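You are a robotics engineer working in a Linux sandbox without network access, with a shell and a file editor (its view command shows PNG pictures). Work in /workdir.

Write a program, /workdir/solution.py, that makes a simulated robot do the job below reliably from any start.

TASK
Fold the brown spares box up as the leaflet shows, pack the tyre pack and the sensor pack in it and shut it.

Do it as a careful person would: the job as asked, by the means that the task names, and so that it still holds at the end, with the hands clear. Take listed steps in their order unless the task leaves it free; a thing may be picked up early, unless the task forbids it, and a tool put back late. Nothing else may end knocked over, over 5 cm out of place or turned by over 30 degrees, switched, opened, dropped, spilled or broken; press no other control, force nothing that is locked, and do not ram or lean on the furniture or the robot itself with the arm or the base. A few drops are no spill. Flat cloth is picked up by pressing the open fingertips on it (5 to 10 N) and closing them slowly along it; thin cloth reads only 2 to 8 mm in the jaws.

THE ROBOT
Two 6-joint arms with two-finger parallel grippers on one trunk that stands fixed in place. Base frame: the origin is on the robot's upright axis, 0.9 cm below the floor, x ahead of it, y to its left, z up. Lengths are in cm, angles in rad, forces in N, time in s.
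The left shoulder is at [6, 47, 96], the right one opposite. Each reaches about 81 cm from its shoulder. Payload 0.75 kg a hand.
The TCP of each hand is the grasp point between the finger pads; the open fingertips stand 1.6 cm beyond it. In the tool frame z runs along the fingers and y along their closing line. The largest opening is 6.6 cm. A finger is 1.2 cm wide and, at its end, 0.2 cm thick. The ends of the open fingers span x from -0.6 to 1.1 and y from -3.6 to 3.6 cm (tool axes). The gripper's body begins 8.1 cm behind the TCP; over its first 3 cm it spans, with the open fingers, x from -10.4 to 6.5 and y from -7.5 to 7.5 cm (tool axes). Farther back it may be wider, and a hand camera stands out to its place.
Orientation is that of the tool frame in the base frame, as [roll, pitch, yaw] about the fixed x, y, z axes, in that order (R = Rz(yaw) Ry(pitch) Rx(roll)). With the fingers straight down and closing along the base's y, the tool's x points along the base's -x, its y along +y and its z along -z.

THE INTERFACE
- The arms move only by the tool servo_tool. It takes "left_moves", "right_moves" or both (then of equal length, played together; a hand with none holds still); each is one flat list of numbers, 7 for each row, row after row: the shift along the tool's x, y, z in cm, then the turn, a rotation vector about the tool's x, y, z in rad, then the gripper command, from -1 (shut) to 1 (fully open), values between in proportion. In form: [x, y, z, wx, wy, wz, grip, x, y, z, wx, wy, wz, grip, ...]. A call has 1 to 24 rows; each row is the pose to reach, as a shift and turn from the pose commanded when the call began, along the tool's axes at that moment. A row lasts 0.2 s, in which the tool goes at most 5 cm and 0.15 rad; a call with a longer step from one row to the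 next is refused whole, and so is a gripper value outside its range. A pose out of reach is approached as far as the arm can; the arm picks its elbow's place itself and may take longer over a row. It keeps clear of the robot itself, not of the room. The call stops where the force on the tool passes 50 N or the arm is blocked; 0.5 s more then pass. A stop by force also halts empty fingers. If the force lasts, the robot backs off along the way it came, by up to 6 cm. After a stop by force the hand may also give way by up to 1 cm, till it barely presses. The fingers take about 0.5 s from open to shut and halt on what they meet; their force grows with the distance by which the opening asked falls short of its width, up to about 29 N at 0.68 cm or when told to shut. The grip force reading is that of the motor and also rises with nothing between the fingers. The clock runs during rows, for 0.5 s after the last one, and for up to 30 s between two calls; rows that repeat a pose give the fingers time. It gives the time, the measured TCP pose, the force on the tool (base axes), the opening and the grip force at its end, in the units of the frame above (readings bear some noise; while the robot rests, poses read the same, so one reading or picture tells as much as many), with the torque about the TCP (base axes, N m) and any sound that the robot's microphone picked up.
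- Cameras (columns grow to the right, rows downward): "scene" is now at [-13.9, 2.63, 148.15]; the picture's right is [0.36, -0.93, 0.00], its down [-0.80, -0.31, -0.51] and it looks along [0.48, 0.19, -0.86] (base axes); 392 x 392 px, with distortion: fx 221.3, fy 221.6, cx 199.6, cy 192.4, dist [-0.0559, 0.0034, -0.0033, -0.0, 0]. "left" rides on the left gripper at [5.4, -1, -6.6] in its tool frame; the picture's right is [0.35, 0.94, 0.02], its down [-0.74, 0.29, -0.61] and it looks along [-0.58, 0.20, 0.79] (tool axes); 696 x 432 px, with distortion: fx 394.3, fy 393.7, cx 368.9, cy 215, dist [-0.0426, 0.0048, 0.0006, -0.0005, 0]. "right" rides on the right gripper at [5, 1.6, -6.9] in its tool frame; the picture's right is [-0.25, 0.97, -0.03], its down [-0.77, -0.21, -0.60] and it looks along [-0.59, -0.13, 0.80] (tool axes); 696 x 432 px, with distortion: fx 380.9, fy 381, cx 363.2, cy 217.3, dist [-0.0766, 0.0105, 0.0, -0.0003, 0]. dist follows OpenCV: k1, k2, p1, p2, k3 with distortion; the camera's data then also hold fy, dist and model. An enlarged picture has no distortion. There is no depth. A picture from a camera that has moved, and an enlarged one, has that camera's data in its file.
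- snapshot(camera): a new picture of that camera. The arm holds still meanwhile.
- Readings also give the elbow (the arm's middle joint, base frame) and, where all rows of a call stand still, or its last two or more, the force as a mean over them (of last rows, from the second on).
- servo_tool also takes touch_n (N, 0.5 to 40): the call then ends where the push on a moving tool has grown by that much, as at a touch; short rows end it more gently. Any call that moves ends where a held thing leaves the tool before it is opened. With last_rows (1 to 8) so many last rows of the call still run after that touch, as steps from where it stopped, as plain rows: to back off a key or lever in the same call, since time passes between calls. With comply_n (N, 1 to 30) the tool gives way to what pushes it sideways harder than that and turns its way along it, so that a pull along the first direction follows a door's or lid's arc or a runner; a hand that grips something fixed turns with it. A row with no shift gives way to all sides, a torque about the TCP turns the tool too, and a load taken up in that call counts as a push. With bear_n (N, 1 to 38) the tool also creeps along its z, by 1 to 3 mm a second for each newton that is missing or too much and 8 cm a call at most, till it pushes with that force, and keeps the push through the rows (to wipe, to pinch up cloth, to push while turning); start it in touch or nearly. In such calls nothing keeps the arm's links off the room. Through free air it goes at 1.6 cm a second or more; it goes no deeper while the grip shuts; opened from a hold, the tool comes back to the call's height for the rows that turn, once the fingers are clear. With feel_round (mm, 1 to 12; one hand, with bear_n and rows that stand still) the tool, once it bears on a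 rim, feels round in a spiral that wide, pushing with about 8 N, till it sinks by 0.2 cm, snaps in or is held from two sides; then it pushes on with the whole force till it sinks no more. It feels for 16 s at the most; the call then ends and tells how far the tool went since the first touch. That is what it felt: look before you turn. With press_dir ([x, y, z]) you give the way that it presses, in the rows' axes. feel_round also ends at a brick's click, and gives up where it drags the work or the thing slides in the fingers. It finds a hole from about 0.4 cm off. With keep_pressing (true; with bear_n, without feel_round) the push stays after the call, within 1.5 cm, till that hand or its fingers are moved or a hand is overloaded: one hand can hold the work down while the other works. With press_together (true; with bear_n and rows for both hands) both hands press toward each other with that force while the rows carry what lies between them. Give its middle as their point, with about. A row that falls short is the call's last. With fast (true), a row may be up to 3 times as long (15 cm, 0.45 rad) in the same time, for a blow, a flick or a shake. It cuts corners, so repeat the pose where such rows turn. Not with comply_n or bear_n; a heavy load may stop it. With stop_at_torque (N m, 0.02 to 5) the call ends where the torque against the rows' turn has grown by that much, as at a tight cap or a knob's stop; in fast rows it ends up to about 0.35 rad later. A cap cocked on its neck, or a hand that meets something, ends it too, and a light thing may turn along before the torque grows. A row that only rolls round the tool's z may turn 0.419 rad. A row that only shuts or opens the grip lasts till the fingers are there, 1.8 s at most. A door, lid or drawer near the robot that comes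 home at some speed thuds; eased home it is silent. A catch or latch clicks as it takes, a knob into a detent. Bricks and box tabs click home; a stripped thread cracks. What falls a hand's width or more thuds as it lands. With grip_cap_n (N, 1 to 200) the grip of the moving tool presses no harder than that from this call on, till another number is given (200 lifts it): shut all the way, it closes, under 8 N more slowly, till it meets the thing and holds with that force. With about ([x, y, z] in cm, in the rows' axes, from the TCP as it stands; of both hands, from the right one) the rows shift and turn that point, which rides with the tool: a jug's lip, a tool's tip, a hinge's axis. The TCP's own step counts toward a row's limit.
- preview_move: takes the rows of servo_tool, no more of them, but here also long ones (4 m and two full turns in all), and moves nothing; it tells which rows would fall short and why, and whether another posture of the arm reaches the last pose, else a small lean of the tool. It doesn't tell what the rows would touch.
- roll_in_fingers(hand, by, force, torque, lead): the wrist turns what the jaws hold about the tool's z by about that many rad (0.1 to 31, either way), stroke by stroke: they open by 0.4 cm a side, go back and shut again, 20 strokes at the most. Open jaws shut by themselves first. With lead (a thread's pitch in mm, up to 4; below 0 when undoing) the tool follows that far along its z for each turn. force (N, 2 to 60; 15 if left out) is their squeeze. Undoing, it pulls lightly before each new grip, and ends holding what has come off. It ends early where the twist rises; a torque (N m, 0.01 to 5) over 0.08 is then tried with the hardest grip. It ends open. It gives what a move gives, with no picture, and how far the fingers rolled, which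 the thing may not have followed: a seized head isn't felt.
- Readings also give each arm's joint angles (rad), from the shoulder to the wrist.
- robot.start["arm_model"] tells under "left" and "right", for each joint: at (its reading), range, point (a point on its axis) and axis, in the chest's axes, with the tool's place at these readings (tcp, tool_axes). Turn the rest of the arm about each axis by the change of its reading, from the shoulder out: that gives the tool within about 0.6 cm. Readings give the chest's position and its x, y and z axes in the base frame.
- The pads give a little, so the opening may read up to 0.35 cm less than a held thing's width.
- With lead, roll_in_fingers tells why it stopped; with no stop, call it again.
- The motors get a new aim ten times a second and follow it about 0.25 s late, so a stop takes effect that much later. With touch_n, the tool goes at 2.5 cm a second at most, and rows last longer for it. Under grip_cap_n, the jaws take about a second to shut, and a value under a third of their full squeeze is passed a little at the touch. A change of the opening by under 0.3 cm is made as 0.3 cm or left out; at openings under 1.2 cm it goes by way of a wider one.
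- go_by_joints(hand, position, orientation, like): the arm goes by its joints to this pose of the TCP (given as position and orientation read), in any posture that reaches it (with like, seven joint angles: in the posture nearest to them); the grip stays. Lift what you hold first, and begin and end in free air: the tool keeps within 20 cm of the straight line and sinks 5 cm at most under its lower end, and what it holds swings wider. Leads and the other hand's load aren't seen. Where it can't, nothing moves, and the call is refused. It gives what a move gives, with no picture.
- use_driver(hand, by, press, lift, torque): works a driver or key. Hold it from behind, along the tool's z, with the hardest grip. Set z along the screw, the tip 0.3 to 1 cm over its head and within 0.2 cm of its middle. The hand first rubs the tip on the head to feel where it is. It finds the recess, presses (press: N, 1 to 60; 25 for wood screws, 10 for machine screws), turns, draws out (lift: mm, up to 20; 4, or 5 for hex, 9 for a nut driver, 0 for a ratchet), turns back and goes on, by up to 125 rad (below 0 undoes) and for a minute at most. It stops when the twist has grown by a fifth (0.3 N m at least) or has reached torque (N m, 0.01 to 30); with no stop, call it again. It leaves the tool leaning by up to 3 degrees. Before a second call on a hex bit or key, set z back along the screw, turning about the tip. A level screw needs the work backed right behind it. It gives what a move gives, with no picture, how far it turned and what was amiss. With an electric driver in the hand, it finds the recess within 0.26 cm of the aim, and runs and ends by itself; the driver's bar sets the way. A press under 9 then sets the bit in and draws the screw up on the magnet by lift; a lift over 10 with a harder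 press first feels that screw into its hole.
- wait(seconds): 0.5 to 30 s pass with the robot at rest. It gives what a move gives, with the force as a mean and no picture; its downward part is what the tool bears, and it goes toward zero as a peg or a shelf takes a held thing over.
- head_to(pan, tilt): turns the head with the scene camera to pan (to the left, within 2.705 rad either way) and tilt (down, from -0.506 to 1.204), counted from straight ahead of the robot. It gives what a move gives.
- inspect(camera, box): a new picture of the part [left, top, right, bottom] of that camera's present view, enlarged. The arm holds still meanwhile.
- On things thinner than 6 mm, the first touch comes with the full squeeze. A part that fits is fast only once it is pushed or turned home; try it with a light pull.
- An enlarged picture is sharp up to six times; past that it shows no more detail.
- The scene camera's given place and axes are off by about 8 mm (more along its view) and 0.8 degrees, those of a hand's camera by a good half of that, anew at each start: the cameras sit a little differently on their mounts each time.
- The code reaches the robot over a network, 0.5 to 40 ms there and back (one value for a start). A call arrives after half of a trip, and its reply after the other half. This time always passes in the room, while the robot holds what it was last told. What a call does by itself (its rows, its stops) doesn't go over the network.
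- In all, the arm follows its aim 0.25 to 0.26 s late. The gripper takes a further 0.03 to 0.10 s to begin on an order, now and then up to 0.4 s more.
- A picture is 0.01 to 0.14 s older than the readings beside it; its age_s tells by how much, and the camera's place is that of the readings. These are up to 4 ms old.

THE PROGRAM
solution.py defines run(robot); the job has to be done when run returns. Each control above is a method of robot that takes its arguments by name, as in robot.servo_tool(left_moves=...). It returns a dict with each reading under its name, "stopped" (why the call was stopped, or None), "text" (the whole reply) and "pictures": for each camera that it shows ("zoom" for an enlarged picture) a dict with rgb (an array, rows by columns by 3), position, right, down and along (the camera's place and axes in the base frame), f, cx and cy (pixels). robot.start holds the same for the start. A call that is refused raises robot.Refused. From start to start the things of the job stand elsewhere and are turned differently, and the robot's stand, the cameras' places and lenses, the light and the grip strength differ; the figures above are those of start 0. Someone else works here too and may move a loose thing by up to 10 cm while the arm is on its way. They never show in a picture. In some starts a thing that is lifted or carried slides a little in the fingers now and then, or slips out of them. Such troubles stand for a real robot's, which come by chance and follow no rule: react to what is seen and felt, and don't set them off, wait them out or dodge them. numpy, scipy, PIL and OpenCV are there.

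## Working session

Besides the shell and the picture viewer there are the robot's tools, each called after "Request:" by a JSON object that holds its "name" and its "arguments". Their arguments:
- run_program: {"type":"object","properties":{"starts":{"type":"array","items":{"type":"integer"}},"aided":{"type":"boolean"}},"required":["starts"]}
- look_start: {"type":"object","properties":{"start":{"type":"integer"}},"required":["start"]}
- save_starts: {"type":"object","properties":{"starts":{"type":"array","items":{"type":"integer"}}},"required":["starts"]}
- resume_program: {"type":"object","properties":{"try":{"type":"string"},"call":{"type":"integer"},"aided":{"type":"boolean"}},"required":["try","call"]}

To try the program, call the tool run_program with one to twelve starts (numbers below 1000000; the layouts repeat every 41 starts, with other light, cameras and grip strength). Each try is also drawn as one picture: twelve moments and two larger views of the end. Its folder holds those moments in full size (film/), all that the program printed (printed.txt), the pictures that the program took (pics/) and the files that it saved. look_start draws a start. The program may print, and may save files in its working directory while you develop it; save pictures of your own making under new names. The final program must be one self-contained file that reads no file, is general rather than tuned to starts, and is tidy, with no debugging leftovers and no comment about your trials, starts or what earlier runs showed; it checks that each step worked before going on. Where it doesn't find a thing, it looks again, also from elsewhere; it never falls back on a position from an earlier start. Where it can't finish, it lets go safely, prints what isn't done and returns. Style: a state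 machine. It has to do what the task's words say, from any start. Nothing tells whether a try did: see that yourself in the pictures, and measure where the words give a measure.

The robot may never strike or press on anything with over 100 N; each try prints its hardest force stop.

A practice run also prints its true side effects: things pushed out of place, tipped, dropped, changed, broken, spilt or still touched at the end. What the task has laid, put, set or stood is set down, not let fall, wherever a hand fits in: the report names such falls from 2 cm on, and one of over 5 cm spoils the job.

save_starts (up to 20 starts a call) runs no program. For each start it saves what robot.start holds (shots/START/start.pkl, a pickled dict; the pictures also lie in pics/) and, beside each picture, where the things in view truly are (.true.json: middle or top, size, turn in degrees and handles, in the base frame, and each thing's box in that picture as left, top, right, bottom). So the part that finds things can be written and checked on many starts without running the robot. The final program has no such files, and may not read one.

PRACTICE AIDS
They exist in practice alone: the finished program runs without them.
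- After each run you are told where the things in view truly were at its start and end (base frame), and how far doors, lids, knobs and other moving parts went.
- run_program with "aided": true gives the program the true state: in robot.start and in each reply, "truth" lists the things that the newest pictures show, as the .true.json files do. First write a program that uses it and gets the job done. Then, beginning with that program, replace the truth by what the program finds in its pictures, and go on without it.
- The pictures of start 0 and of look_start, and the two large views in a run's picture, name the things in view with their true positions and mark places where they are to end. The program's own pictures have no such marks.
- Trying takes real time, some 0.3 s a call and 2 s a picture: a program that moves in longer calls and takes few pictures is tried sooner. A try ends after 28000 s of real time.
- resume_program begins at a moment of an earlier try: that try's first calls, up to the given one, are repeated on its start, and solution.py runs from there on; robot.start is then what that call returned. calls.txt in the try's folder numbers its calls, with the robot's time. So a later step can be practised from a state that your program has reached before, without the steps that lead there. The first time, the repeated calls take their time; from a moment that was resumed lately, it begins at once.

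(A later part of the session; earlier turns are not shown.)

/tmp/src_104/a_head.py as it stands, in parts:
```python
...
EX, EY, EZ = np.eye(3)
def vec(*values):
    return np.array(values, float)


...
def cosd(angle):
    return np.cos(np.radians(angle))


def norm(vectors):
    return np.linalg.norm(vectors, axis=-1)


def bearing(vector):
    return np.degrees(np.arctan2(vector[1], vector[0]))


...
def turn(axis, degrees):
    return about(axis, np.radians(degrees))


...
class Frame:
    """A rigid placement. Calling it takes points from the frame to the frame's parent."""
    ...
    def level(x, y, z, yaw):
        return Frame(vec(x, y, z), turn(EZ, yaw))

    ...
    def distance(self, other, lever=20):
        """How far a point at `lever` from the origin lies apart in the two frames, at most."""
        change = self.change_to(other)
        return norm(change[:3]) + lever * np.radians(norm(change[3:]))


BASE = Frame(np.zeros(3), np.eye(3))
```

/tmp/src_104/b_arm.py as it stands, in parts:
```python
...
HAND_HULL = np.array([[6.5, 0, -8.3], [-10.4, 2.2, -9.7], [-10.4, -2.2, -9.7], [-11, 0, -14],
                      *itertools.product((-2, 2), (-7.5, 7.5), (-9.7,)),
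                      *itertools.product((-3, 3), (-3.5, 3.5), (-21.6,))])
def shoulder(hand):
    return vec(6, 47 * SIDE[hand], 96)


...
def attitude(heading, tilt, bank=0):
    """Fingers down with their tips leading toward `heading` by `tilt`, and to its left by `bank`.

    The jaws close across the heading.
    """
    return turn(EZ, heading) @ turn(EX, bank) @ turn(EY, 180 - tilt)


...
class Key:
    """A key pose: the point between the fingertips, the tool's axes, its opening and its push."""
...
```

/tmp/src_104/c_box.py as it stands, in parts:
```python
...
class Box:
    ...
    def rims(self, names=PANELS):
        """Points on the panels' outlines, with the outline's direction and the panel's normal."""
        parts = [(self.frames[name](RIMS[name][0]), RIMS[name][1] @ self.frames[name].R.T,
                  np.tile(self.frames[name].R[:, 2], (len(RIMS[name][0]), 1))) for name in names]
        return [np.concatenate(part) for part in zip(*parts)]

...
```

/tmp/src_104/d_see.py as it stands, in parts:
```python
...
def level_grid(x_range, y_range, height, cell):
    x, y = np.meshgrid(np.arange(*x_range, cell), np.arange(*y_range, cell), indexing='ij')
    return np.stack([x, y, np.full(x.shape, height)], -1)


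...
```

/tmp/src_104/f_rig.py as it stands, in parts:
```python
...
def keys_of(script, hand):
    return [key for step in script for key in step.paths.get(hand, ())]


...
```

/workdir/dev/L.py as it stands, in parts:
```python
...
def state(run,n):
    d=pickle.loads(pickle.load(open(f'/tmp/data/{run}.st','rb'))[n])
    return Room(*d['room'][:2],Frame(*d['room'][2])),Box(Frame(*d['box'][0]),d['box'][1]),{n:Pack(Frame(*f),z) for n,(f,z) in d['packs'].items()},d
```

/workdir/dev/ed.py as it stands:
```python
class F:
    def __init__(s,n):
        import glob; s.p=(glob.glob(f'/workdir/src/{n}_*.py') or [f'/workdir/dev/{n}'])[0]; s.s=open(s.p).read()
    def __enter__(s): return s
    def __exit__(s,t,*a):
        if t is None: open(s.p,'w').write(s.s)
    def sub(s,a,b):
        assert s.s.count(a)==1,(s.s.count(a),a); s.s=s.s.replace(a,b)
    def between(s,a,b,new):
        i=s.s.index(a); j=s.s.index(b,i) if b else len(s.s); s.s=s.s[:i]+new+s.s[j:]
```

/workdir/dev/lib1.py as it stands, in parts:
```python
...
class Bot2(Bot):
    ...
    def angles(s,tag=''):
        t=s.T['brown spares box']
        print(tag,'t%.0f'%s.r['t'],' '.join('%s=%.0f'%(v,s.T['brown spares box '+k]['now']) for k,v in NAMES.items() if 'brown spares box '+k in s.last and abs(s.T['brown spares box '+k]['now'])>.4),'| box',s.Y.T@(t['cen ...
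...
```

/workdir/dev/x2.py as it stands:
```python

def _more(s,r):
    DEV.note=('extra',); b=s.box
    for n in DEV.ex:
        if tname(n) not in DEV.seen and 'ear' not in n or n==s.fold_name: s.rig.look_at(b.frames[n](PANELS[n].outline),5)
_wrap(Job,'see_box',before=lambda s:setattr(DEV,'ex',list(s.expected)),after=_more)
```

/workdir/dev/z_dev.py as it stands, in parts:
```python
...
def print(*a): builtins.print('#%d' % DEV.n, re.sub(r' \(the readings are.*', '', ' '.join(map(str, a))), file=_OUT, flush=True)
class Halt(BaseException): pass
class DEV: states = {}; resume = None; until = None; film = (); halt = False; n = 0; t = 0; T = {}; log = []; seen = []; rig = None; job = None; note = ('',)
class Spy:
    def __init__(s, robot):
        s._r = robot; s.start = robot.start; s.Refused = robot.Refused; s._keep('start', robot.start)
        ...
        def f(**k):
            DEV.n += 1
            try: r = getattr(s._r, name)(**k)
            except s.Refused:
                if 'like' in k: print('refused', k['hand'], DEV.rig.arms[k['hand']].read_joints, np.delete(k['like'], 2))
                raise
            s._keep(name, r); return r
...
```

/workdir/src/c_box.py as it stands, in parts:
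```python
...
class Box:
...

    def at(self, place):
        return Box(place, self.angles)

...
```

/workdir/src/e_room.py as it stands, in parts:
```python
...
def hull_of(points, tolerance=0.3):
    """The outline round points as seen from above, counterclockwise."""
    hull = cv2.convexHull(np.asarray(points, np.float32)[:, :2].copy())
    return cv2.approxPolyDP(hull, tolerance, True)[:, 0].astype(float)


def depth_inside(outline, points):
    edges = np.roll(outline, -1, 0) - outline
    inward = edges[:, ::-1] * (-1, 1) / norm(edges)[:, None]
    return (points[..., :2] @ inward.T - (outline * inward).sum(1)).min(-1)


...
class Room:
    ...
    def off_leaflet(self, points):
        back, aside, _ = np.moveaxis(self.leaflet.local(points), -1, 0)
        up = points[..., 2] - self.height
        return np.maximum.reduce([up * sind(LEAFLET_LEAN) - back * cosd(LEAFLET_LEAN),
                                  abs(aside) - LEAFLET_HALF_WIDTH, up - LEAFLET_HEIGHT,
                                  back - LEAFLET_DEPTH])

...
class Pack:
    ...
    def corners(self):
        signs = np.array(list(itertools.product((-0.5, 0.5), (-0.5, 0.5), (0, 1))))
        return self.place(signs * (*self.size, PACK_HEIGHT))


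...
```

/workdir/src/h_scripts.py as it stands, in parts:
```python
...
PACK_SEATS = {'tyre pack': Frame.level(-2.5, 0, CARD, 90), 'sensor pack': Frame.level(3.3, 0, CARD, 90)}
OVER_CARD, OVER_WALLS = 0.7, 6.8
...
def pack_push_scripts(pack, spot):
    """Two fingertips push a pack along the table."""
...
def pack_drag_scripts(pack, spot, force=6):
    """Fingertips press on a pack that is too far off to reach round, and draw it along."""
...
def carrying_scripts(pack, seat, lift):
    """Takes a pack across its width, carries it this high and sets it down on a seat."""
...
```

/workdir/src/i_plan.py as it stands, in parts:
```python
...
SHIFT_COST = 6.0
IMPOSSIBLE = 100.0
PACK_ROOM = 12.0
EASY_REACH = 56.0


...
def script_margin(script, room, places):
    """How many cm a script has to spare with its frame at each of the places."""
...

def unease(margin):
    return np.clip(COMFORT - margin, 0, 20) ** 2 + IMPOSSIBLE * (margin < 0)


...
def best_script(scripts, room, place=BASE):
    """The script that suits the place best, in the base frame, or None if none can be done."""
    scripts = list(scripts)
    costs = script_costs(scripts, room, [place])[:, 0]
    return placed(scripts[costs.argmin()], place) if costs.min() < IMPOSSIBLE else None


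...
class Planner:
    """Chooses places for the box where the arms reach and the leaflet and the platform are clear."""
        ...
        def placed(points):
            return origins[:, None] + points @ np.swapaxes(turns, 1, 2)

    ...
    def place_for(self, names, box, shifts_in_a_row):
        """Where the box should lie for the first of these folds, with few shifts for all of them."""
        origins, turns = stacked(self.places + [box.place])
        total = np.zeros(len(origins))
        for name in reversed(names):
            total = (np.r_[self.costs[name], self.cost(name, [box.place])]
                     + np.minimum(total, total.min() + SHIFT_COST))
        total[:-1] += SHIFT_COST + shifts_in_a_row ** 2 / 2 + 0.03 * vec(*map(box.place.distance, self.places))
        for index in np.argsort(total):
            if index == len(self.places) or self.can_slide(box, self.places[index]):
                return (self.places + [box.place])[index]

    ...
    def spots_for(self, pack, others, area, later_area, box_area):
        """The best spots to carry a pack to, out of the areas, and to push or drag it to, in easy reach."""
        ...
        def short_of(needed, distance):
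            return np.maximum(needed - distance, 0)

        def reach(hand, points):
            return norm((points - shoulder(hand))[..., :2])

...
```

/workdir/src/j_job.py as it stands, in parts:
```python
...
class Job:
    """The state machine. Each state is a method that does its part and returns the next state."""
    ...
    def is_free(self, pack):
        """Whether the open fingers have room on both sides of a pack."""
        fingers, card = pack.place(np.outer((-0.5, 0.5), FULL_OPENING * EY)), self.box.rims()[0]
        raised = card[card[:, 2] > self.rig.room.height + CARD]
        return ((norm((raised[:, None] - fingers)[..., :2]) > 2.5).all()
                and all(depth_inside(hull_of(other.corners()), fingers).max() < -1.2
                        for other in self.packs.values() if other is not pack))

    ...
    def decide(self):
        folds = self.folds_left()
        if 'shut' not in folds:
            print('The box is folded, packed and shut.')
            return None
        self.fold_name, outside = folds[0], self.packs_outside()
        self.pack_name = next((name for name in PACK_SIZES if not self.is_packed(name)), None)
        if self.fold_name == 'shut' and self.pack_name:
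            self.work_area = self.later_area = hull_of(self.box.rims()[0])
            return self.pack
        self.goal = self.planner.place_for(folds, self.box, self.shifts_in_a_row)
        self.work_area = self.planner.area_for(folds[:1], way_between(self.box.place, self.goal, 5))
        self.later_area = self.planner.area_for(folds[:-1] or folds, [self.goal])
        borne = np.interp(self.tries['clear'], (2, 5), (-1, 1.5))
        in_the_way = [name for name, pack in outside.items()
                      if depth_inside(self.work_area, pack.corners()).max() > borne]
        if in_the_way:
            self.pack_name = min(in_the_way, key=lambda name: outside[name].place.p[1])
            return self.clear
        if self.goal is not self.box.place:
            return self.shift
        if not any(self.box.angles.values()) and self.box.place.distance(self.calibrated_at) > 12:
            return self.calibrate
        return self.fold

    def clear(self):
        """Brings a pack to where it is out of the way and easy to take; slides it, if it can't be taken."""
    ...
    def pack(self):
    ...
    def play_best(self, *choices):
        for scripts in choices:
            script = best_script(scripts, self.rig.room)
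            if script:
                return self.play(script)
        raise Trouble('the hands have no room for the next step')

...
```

View /tmp/a.png

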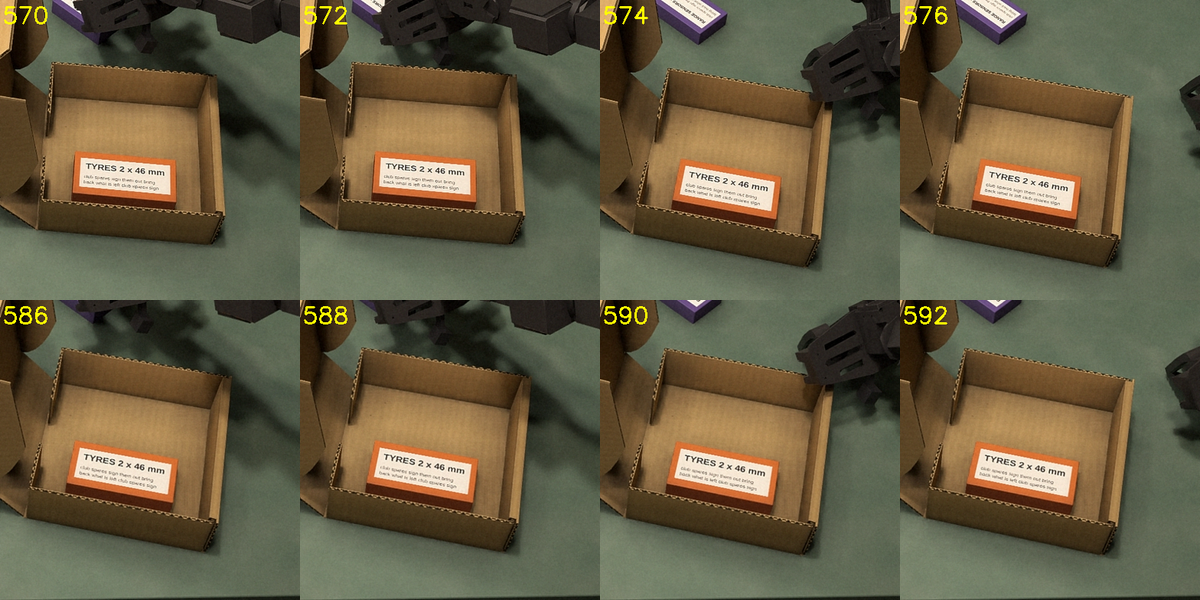

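```bash
cd /workdir && sed -n 1,22p src/a_head.py && cat > /tmp/e.py <<'E'
import sys; sys.path.insert(0,'/workdir/dev')
from ed import F
with F('h') as f:
    f.between("def pack_drag_scripts(","def carrying_scripts(","")
    f.between("    tilts = (22, 10, 0, 35)","        loose, holding",'''    holds = [(tilt, 0) for tilt in (22, 10, 0, 35)]
    if lift < OVER_WALLS:
        holds += [(40, 0), (-45, 0), (45, pack.size[0] / 2 - 2)]
    for laid, (tilt, short), taken in itertools.product((0, 180), holds, (0, 180)):
        def over(place, heading, height, opening=0.0):
            return Key(vec(-short * cosd(heading), 0, 0.55 + height), attitude(heading, tilt),
                       opening).placed(place)

        start, end = partial(over, pack.place, taken), partial(over, seat, laid)
''')
with F('i') as f:
    f.between("        pushed = np.argsort(",None,'''        return spots[np.argsort(cost + carrying)[:15:3]], spots[np.argsort(cost + pushing)[:120:4]]

''')
    f.sub("out of the areas, and to push or drag it to,","out of the areas, and to push it to,")
    f.between("        sliding = (","        for other in others",'''        pushing = (np.minimum(hindrance, 4) + 3 * short_of(reach('right', spots), EASY_REACH)
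                   + 3 * short_of(7, -depth_inside(box_area, spots)) + 5 * short_of(5, lengths)
                   + 5 * short_of(7, depth_inside(room.table, spots))
                   + 10 * short_of(stretch, 70) + 10 * short_of(4, room.off_leaflet(start + behind)))
''')
    f.sub("def table_used(",'''def sparing(box, scripts):
    """Those scripts in which the grippers' bodies keep off the box."""
    card, faces = box.rims()[0][::2], ConvexHull(HAND_HULL).equations
    return (script for script in scripts
            if all((((card - key.p) @ key.R) @ faces[:, :3].T + faces[:, 3]).max(1).min() > 0
                   for hand in SIDE for key in keys_of(script, hand)))


def table_used(''')
with F('a') as f: f.sub("from scipy.spatial.transform","from scipy.spatial import ConvexHull\nfrom scipy.spatial.transform")
with F('j') as f:
    f.between("        carried, pushed, dragged","        return self.look",'''        carried, pushed = self.planner.spots_for(pack, others, self.work_area, self.later_area,
                                                 hull_of(self.box.rims()[0]))
        seats = [Frame.level(*spot, bearing(spot - shoulder('right'))) for spot in carried]
        choices = [*(list(carrying_scripts(pack, seat, OVER_CARD)) for seat in seats if self.is_free(pack)),
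                   *(list(pack_push_scripts(pack, spot)) for spot in pushed)]
        self.play_best(*(sparing(self.box, scripts) for scripts in choices[:10]), *choices)
''')
    f.sub("slides it, if it can't","pushes it, if it can't")
    f.sub('''        script = self.is_free(pack) and best_script(carrying_scripts(pack, seat, OVER_WALLS), self.rig.room)
''','''        scripts = sparing(self.box, carrying_scripts(pack, seat, OVER_WALLS))
        script = self.is_free(pack) and best_script(scripts, self.rig.room)
''')
E
python3 /tmp/e.py; cat > /tmp/v.py <<'E'
import sys; sys.path.insert(0,'/workdir/dev')
from L import *
faces=ConvexHull(HAND_HULL).equations
for run,n,pn in (('104_start0',563,'sensor pack'),('104_start0',550,'tyre pack'),('104_start5',583,'tyre pack'),('104_start5',583,'sensor pack'),('104_start18',454,'tyre pack')):
    room,box,packs,d=state(run,n); pack=packs[pn]; card=box.rims()[0]
    S=list(carrying_scripts(pack,box.place@PACK_SEATS[pn],OVER_WALLS))
    print(run,pn,[(round(float(script_margin(s,room,[BASE])[0]),1),round(float(min((((card-k.p)@k.R)@faces[:,:3].T+faces[:,3]).max(1).min() for k in keys_of(s,'right'))),1)) for s in S])
    j=Job.__new__(Job); j.rig=types.SimpleNamespace(room=room); j.box=box; j.packs=packs; j.pack_name=pn; j.planner=Planner(room); j.work_area=j.later_area=hull_of(card)
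    j.play=lambda s:print('   clear:',[(h,k.p.round(1),k.R[:,2].round(2)) for h in SIDE for k in keys_of(s,h)[2::len(keys_of(s,h))-4 or 1]])
    t=time.time()
    try: j.clear()
    except Trouble as e: print(e)
    print('  ',time.time()-t)
E
python3 /tmp/v.py
```

```text
"""Folds a roll-end card box from its flat blank, packs two packs in it and shuts it.

Lengths are in cm and forces in N. Joint angles are in radians, all other angles in degrees.
The box frame has its origin on the table under the middle of the box's base: u runs from
the near side to the far side, v from the front wall to the lid, and z up.
"""
import itertools
import re
from collections import Counter
from contextlib import suppress
from dataclasses import dataclass, field, replace
from functools import partial

import cv2
import numpy as np
from scipy.optimize import least_squares
from scipy.spatial.transform import Rotation


class Trouble(Exception):
    """A step did not go as planned; the job looks again and goes on from what it sees."""

104_start0 sensor pack [(-5.6, 0.8), (-41.0, 0.8), (-10.0, 1.1), (-36.9, 1.5), (-13.6, -0.6), (-13.3, 0.8), (-6.4, -0.2), (-44.9, -0.2), (-5.9, 0.3), (-21.0, -0.1), (-10.0, 1.9), (-16.9, 1.5), (-13.6, 2.8), (-13.3, 2.4), (-6.8, -2.2), (-24.9, -2.7)]
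   clear: [('right', array([61.8, -3.1, 75.4]), array([ 0.44,  0.56, -0.71])), ('right', array([ 46.5, -26.8,  75.4]), array([ 0.63,  0.32, -0.71]))]
   0.9630167484283447
104_start0 tyre pack [(6.2, 0.8), (-9.5, 0.8), (1.7, 2.2), (-5.4, 2.2), (-4.8, 1.4), (-4.8, 1.4), (2.8, -0.2), (-13.5, -0.2), (1.1, 1.1), (-29.5, 1.1), (1.7, 2.9), (-25.4, 2.9), (-4.8, 4.2), (-4.8, 4.2), (-6.8, -2.2), (-33.5, -2.2)]
   clear: [('right', array([ 61.5, -22. ,  75.4]), array([ 0.34,  0.15, -0.93])), ('right', array([ 49.5, -26. ,  75.4]), array([ 0.34,  0.16, -0.93]))]
   0.6854407787322998
104_start5 tyre pack [(-8.2, 0.8), (-7.2, 0.8), (-7.7, 2.2), (-7.2, 2.2), (-7.4, 1.1), (-7.4, 1.1), (-8.8, -0.2), (-7.3, -0.2), (-28.5, 0.9), (-7.2, 0.9), (-27.7, 2.8), (-7.2, 2.8), (-7.4, 4.2), (-7.4, 4.2), (-31.9, -2.3), (-7.3, -2.3)]
   clear: [('right', array([ 71.2, -18. ,  75.3]), array([ 0.6 ,  0.33, -0.73])), ('right', array([34. ,  0.5, 75.3]), array([ 0.6 ,  0.33, -0.73]))]
   0.8309764862060547
104_start5 sensor pack [(4.0, 0.8), (-10.8, 0.8), (0.3, 1.5), (-6.7, 1.5), (-5.6, 0.8), (-5.6, 0.8), (3.2, -0.2), (-14.8, -0.2), (-6.5, 0.2), (-30.8, 0.2), (-5.6, 2.9), (-26.7, 2.9), (-5.6, 4.2), (-5.6, 4.2), (-9.4, -2.3), (-34.8, -2.3)]
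   clear: [('right', array([ 63.4, -22.6,  74.8]), array([ 0.36,  0.1 , -0.93])), ('right', array([ 48. , -24.5,  74.8]), array([ 0.33,  0.18, -0.93]))]
   0.7187583446502686
104_start18 tyre pack [(6.2, 0.9), (-21.3, 0.9), (5.4, 2.2), (-20.7, 2.2), (6.3, 2.0), (-4.2, 2.0), (6.0, -0.2), (-21.6, -0.2), (-18.7, 1.6), (1.3, 1.6), (4.6, 2.9), (4.6, 2.9), (6.3, 4.2), (6.3, 4.2), (-27.0, -0.9), (-7.0, -0.9)]
   clear: [('right', array([ 33.9, -35.8,  75. ]), array([ 0.01,  0.17, -0.98])), ('right', array([ 34.5, -33.5,  75. ]), array([ 0.16,  0.07, -0.98]))]
   0.6767759323120117
```

```bash
cd /workdir && cat > /tmp/e.py <<'E'
import sys; sys.path.insert(0,'/workdir/dev')
from ed import F
with F('h') as f:
    f.sub("(22, 10, 0, 35)]","(22, 10, 0, 32)]")
    f.sub("[:, 0].min() - 2.5,","[:, 0].min() - 1.8,")
    f.sub("(10, 28, 43), (0, 180)","(10, 28, 45), (0, 180)")
with F('i') as f:
    f.between("\n    def spots_for(",None,'''

def short_of(needed, distance):
    return np.maximum(needed - distance, 0)


def reach_to(hand, points):
    return norm((points - shoulder(hand))[..., :2])


@dataclass
class Clearing:
    """Chooses spots for a pack: off the areas that the work needs now and later, and in easy reach."""
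    room: Room
    box: Box
    pack: Pack
    others: list
    area: np.ndarray
    later_area: np.ndarray

    def hindrance(self, spots):
        half = self.pack.size[0] / 2
        return (3 * short_of(2.5 + half, -depth_inside(self.area, spots))
                + 0.6 * short_of(3 + half, -depth_inside(self.later_area, spots)))

    def way_costs(self, spots):
        """What going straight to each spot costs, and how near to the box each way passes."""
        room, start = self.room, self.pack.place.p
        ways = start + np.multiply.outer(np.linspace(0.1, 1, 10), spots - start)
        off_box = -depth_inside(hull_of(self.box.rims()[0]), ways)
        cost = (0.1 * norm(spots - start) + 5 * short_of(5, depth_inside(room.table, spots))
                + 5 * short_of(min(8, room.off_leaflet(start)), room.off_leaflet(ways).min(0))
                + 0.5 * short_of(4, off_box.min(0)))
        for other in self.others:
            cost += (2 * short_of(10, norm(spots - other.place.p))
                     + 0.7 * short_of(8, norm(ways - other.place.p).min(0)))
        return cost, off_box

    def seats_to_carry_to(self):
        spots = level_grid((28.5, 66), (-56, 8), self.room.height, 1.5).reshape(-1, 3)
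        spots = spots[norm(spots - self.pack.place.p) > 2]
        reach = reach_to('right', spots)
        cost = self.way_costs(spots)[0] + self.hindrance(spots) + 0.3 * short_of(reach, 48) + 2 * short_of(reach, 63)
        return [Frame.level(*spot, bearing(spot - shoulder('right'))) for spot in spots[np.argsort(cost)[:15:3]]]

    def spots_to_push_to(self):
        """The best spot in each direction that is any good; from there the pack can be carried on."""
        start = self.pack.place.p
        directions = np.array([turn(EZ, angle) @ EX for angle in range(0, 360, 12)])[:, None]
        spots, behind = start + directions * np.arange(5, 35, 1.5)[:, None], -6 * directions
        cost, off_box = self.way_costs(spots)
        stretch = np.min([np.maximum(reach_to(hand, start + behind) - 3, reach_to(hand, spots + behind))
                          for hand in SIDE], 0)
        cost += (np.minimum(self.hindrance(spots), 4) + 2 * short_of(reach_to('right', spots), EASY_REACH)
                 + 3 * short_of(7, off_box[-1]) + 5 * short_of(7, depth_inside(self.room.table, spots))
                 + 3 * short_of(stretch, 70) + IMPOSSIBLE * (off_box.min(0) < np.minimum(off_box[0], 0)))
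        for other in self.others:
            cost += 5 * short_of(3, -depth_inside(hull_of(other.corners()), start + behind))
        return [spots[way, cost[way].argmin()] for way in np.argsort(cost.min(1))
                if cost[way].min() < cost.min() + 40]

''')
with F('j') as f:
    f.between("        carried, pushed = ","        return self.look",'''        clearing = Clearing(self.rig.room, self.box, pack, others, self.work_area, self.later_area)
        seats = clearing.seats_to_carry_to() if self.is_free(pack) else []
        choices = [*(list(carrying_scripts(pack, seat, OVER_CARD)) for seat in seats),
                   *(list(pack_push_scripts(pack, spot)) for spot in clearing.spots_to_push_to())]
        self.play_best(*(sparing(self.box, scripts) for scripts in choices[:10]), *choices)
''')
E
python3 /tmp/e.py; sed -i 's/^    print(run,pn,.*/    print(run,pn)/' /tmp/v.py; python3 /tmp/v.py; cat dev/sim.py
```

```text
104_start0 sensor pack
   clear: [('right', array([61.8, -3.1, 75.4]), array([ 0.44,  0.56, -0.71])), ('right', array([ 46.5, -26.8,  75.4]), array([ 0.63,  0.32, -0.71]))]
   0.8217854499816895
104_start0 tyre pack
   clear: [('right', array([ 61.5, -22. ,  75.4]), array([ 0.34,  0.15, -0.93])), ('right', array([ 49.5, -26. ,  75.4]), array([ 0.34,  0.16, -0.93]))]
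   0.6088728904724121
104_start5 tyre pack
   clear: [('right', array([ 68.6, -12.5,  75.3]), array([ 0.65,  0.29, -0.71])), ('right', array([ 58.2, -17.2,  75.3]), array([ 0.65,  0.29, -0.71]))]
   0.7783064842224121
104_start5 sensor pack
   clear: [('right', array([ 63.4, -22.6,  74.8]), array([ 0.36,  0.1 , -0.93])), ('right', array([ 48. , -24.5,  74.8]), array([ 0.33,  0.18, -0.93]))]
   0.48538708686828613
104_start18 tyre pack
   clear: [('right', array([ 33.9, -35.8,  75. ]), array([ 0.01,  0.17, -0.98])), ('right', array([ 34.5, -33.5,  75. ]), array([ 0.16,  0.07, -0.98]))]
   0.6690676212310791
# plans a whole job offline, with ideal folds and pushes
import sys; sys.path.insert(0,'/workdir/dev')
from lay import *
import L
def sim(i,jit=0):
    room,box,P=layout(i); rs=np.random.RandomState(i+100*jit)
    if jit:
        D=Frame.level(*box.place.p,0); D=D@Frame.level(rs.uniform(-2,2),rs.uniform(-4,4),0,rs.uniform(-4,4))@D.inverse()
        room=Room(room.height,D(np.c_[room.table,0*room.table[:,0]])[:,:2],D@room.leaflet); box=box.at(D@box.place); P={n:replace(p,place=D@p.place@Frame.level(0,0,0,rs.uniform(0,180))) for n,p in P.items()}
    j=Job.__new__(Job); j.packs=dict(P); j.tries=Counter(); j.locked=False; j.box=box; j.planner=Planner(room); j.calibrated_at=box.place
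    j.creasing={'side': Creasing(82, 87, 150, 12), 'front ear': Creasing(76, 85, 146, 6),'back ear': Creasing(87, 92, 153, 10), 'wing': Creasing(87, 93, 156, 8),'flap': Creasing(48, 57, 110, 0.5)}
    played=[]; j.rig=types.SimpleNamespace(room=room,play=lambda s,c=None:played.append(s)); pl=Plan(room,i); pl.box(box,(235,215,180)); pl.packs(P,0); o=[]; t0=time.time()
    for k in range(70):
        st=j.decide(); nm=st and st.__name__
        if not st: break
        try:
            if nm=='calibrate': j.calibrated_at=j.box.place
            elif nm=='shift': j.shift(); j.box=j.box.at(Frame(j.goal.p.copy(),j.goal.R)); o.append('[%s %.0f %.0f %.0f]'%(j.fold_name,*j.goal.p[:2],j.goal.yaw)); pl.poly(hull_of(j.box.rims()[0]),(150,100,40))
            elif nm=='fold':
                if j.fold_name in('far side','front'): pl.poly(j.work_area,(0,160,160))
                j.box=j.box.folded(FOLDS[j.fold_name].leaves); j.locked|=j.fold_name=='roll'
            elif nm=='pack' and j.pack().__name__=='look': o.append('P')
            else:
                j.clear(); s=played[-1]; h=s[0].hand; p=j.packs[j.pack_name]
                if len(s)>6: k=s[-2].paths[h][0]; q=k.p; yaw=bearing(k.R[:,0]); h='c'
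                else: a,b=s[3].paths[h][0].p,s[0].key.p; d=(a-b)*(1,1,0); q=a+3.5*d/norm(d)+rs.normal(0,.8,3); yaw=bearing(d)+90*rs.randint(2)
                pl.poly([p.place.p,q],(0,0,0),closed=False)
                j.packs[j.pack_name]=replace(p,place=Frame.level(*q[:2],room.height,yaw)); o.append('%s%s(%.0f,%.0f)'%(h[0].upper(),j.pack_name[0],*q[:2])); pl.packs({j.pack_name:j.packs[j.pack_name]})
                j.tries['clear']+=1
                if j.tries['clear']>10: o.append('ENDLESS'); break
        except Trouble as t: o.append('TROUBLE %s %s'%(nm,t)); break
    print(i,jit,'%.0fs'%(time.time()-t0),*o,flush=True); return pl.im
if __name__=='__main__':
    from multiprocessing import Pool
    with Pool(2) as p: ims=p.starmap(sim,[(i,int(sys.argv[2]) if len(sys.argv)>2 else 0) for i in eval(sys.argv[1])],1)
    sheet(ims,5,'/tmp/a.png')
```

```bash
cd /workdir && cat > /tmp/e.py <<'E'
import sys; sys.path.insert(0,'/workdir/dev')
from ed import F
with F('i') as f:
    f.sub('''        total[:-1] += SHIFT_COST + shifts_in_a_row ** 2 / 2 + 0.03 * vec(*map(box.place.distance, self.places))
''','''        distances = vec(*map(box.place.distance, self.places))
        total[:-1] += SHIFT_COST + shifts_in_a_row ** 2 / 2 + 0.03 * distances
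        if box.is_flat():
            total[-1] += 0.5 * short_of(distances[total[:-1].argmin()], CALIBRATED_RANGE - 4)
''')
    f.sub('''def short_of(needed, distance):
    return np.maximum(needed - distance, 0)


''','')
    f.sub("def unease(",'''def short_of(needed, distance):
    return np.maximum(needed - distance, 0)


def unease(''')
    f.sub("EASY_REACH = 56.0","EASY_REACH = 56.0\nCALIBRATED_RANGE = 12.0")
with F('c') as f:
    f.sub("    def at(self, place):",'''    def is_flat(self):
        return not any(self.angles.values())

    def at(self, place):''')
with F('j') as f:
    f.sub("if not any(self.box.angles.values()) and self.box.place.distance(self.calibrated_at) > 12:","if self.box.is_flat() and self.box.place.distance(self.calibrated_at) > CALIBRATED_RANGE:")
with F('sim.py') as f:
    f.sub("j.locked=False;","j.locked=False; j.shifts_in_a_row=0; moved=False;")
    f.sub("        try:\n            if nm=='calibrate'","""        if jit and not moved and nm in ('clear','pack'):
            moved=True; p=j.packs[j.pack_name]
            for _ in range(20):
                q=replace(p,place=Frame(p.place.p+turn(EZ,rs.uniform(0,360))@EX*rs.uniform(4,10),p.place.R))
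                if depth_inside(room.table,q.corners()).min()>0 and depth_inside(hull_of(j.box.rims()[0]),q.corners()).max()<0 and min(reach_to(h,q.place.p) for h in SIDE)<70 and all(norm(o.place.p-q.place.p)>8 for o in j.packs.values() if o is not p): j.packs[j.pack_name]=q; o.append('M(%.0f,%.0f)'%tuple(q.place.p[:2])); break
            continue
        try:
            if nm=='calibrate'""")
    f.sub("o.append('[%s %.0f %.0f %.0f]'%(j.fold_name,*j.goal.p[:2],j.goal.yaw))","o.append('[%.0f %.0f]'%(*j.goal.p[:2],))")
E
python3 /tmp/e.py; grep -n "def fit_creases" -A32 src/d_see.py; time python3 dev/sim.py "range(20)" 1
```

```text
262:def fit_creases(picture, card, box, expected):
263-    """The box as the picture shows it, after work that should have left the expected angles.
264-
265-    Creases that were folded before may have crept a little; those that lie flat are left alone.
266-    """
267-    def climb(box, guess, likeness, names, steps):
268-        def rating(box):
269-            return likeness(box) - sum(
270-                (2 if name in expected else 10) * np.log1p(((box.angles[name] - guess.angles[name]) / 6) ** 2)
271-                for name in loose)
272-
273-        best = rating(box)
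274-        for vary in 2 * ways_to_vary(names):
275-            others = [vary(box, way * step) for step in steps for way in (1, -1)]
276-            best, box = max([(best, box), *zip(map(rating, others), others)], key=lambda fit: fit[0])
277-        return best, box, guess
278-
279-    loose = [name for name in PANELS if name in expected or box.angles[name] > 20]
280-    pixels = np.argwhere(np.ones(picture.light.shape))[:, ::-1]
281-    in_view = picture.shows(picture.on_level(pixels, box.place.p[2]).reshape(picture.rgb.shape))
282-    rough, fair, fine = (Likeness(picture, card, in_view, blur) for blur in (3, 2, 0.8))
283-    fits = []
284-    for guess in [box, box.folded(expected)] if expected else [box]:
285-        start = climb(guess, guess, rough, [name for name in loose if name in expected], range(6, 49, 6))[1]
286-        fits.append(climb(start, guess, fair, loose, (3, 7, 12, 20)))
287-    return climb(*max(fits, key=lambda fit: fit[0])[1:], fine, loose, (0.7, 1.5, 3))[1]
288-
289-
The box is folded, packed and shut.
1 1 4s M(34,-31) Cs(33,-35) Ct(44,-38) [40 -8] P P
The box is folded, packed and shut.
0 1 5s M(43,-3) Ct(62,-24) Ls(42,-5) Cs(60,-14) [40 -8] P P
The box is folded, packed and shut.
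3 1 4s M(35,-35) Ct(34,-38) [42 -10] [39 -2] P P
The box is folded, packed and shut.
2 1 6s M(50,-12) Ct(62,-23) Cs(58,-12) [38 -12] [40 -12] Cs(62,-12) [40 -8] [39 -8] P P
The box is folded, packed and shut.
4 1 4s M(36,-37) Ct(51,-41) [42 -12] [39 -2] P P
The box is folded, packed and shut.
5 1 8s M(54,-10) Cs(63,-20) Ct(63,-10) [42 -12] Ct(64,-11) [42 -4] Rt(59,-8) Rt(50,-22) P P
The box is folded, packed and shut.
6 1 7s M(40,-23) Ct(42,-29) Cs(28,-28) [34 0] Ct(63,-28) Cs(60,-16) [40 -16] [40 -8] [35 -16] [39 -8] P P
The box is folded, packed and shut.
7 1 6s M(37,-13) Ct(57,-34) Cs(58,-23) [36 -16] Cs(63,-24) [42 -12] [39 -8] P P
The box is folded, packed and shut.
8 1 5s M(41,-17) Cs(40,-35) [34 0] [41 12] [38 -6] Ct(28,-35) P P
The box is folded, packed and shut.
9 1 5s M(46,-34) Cs(50,-36) Ct(58,-30) [39 -10] [42 -10] [40 -2] P P
The box is folded, packed and shut.
10 1 6s M(34,-33) Ct(57,-32) Cs(57,-22) [35 -16] Cs(60,-22) [39 -14] [40 -10] [32 -12] [38 -10] P P
The box is folded, packed and shut.
11 1 5s M(41,-24) Ct(30,-36) Cs(54,-38) [42 -12] [40 -2] P P
The box is folded, packed and shut.
12 1 5s M(52,-25) Ct(56,-30) Cs(60,-22) [40 -8] P P
The box is folded, packed and shut.
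13 1 4s M(45,-28) Ct(51,-38) Cs(33,-36) [42 -10] [42 -6] P P
The box is folded, packed and shut.
14 1 5s M(31,-10) Cs(48,-24) [32 -4] Cs(54,-38) [39 -16] Rt(63,-27) [39 -10] [35 -16] [39 -6] P P
The box is folded, packed and shut.
15 1 4s M(48,-11) Ct(52,-34) Cs(36,-36) [40 -8] P P
The box is folded, packed and shut.
16 1 5s M(31,-23) Ct(32,-41) Cs(52,-40) [40 -14] [42 -12] [41 -8] P P
The box is folded, packed and shut.
17 1 4s M(54,-22) Ct(52,-35) Cs(28,-34) [40 -8] P P
The box is folded, packed and shut.
18 1 5s M(38,-37) Ct(38,-41) Cs(28,-34) [42 -12] [41 -6] P P
The box is folded, packed and shut.
19 1 5s M(37,-36) Cs(34,-41) Ct(54,-41) [42 -16] [42 -12] [41 -6] P P
real	1m58.759s
user	3m34.517s
sys	0m18.755s
```

```bash
cd /workdir && dev/rs - - "DEV.until=lambda s: s.tries[s.fold_name]>3" x2.py
```

```text
(no output)
```

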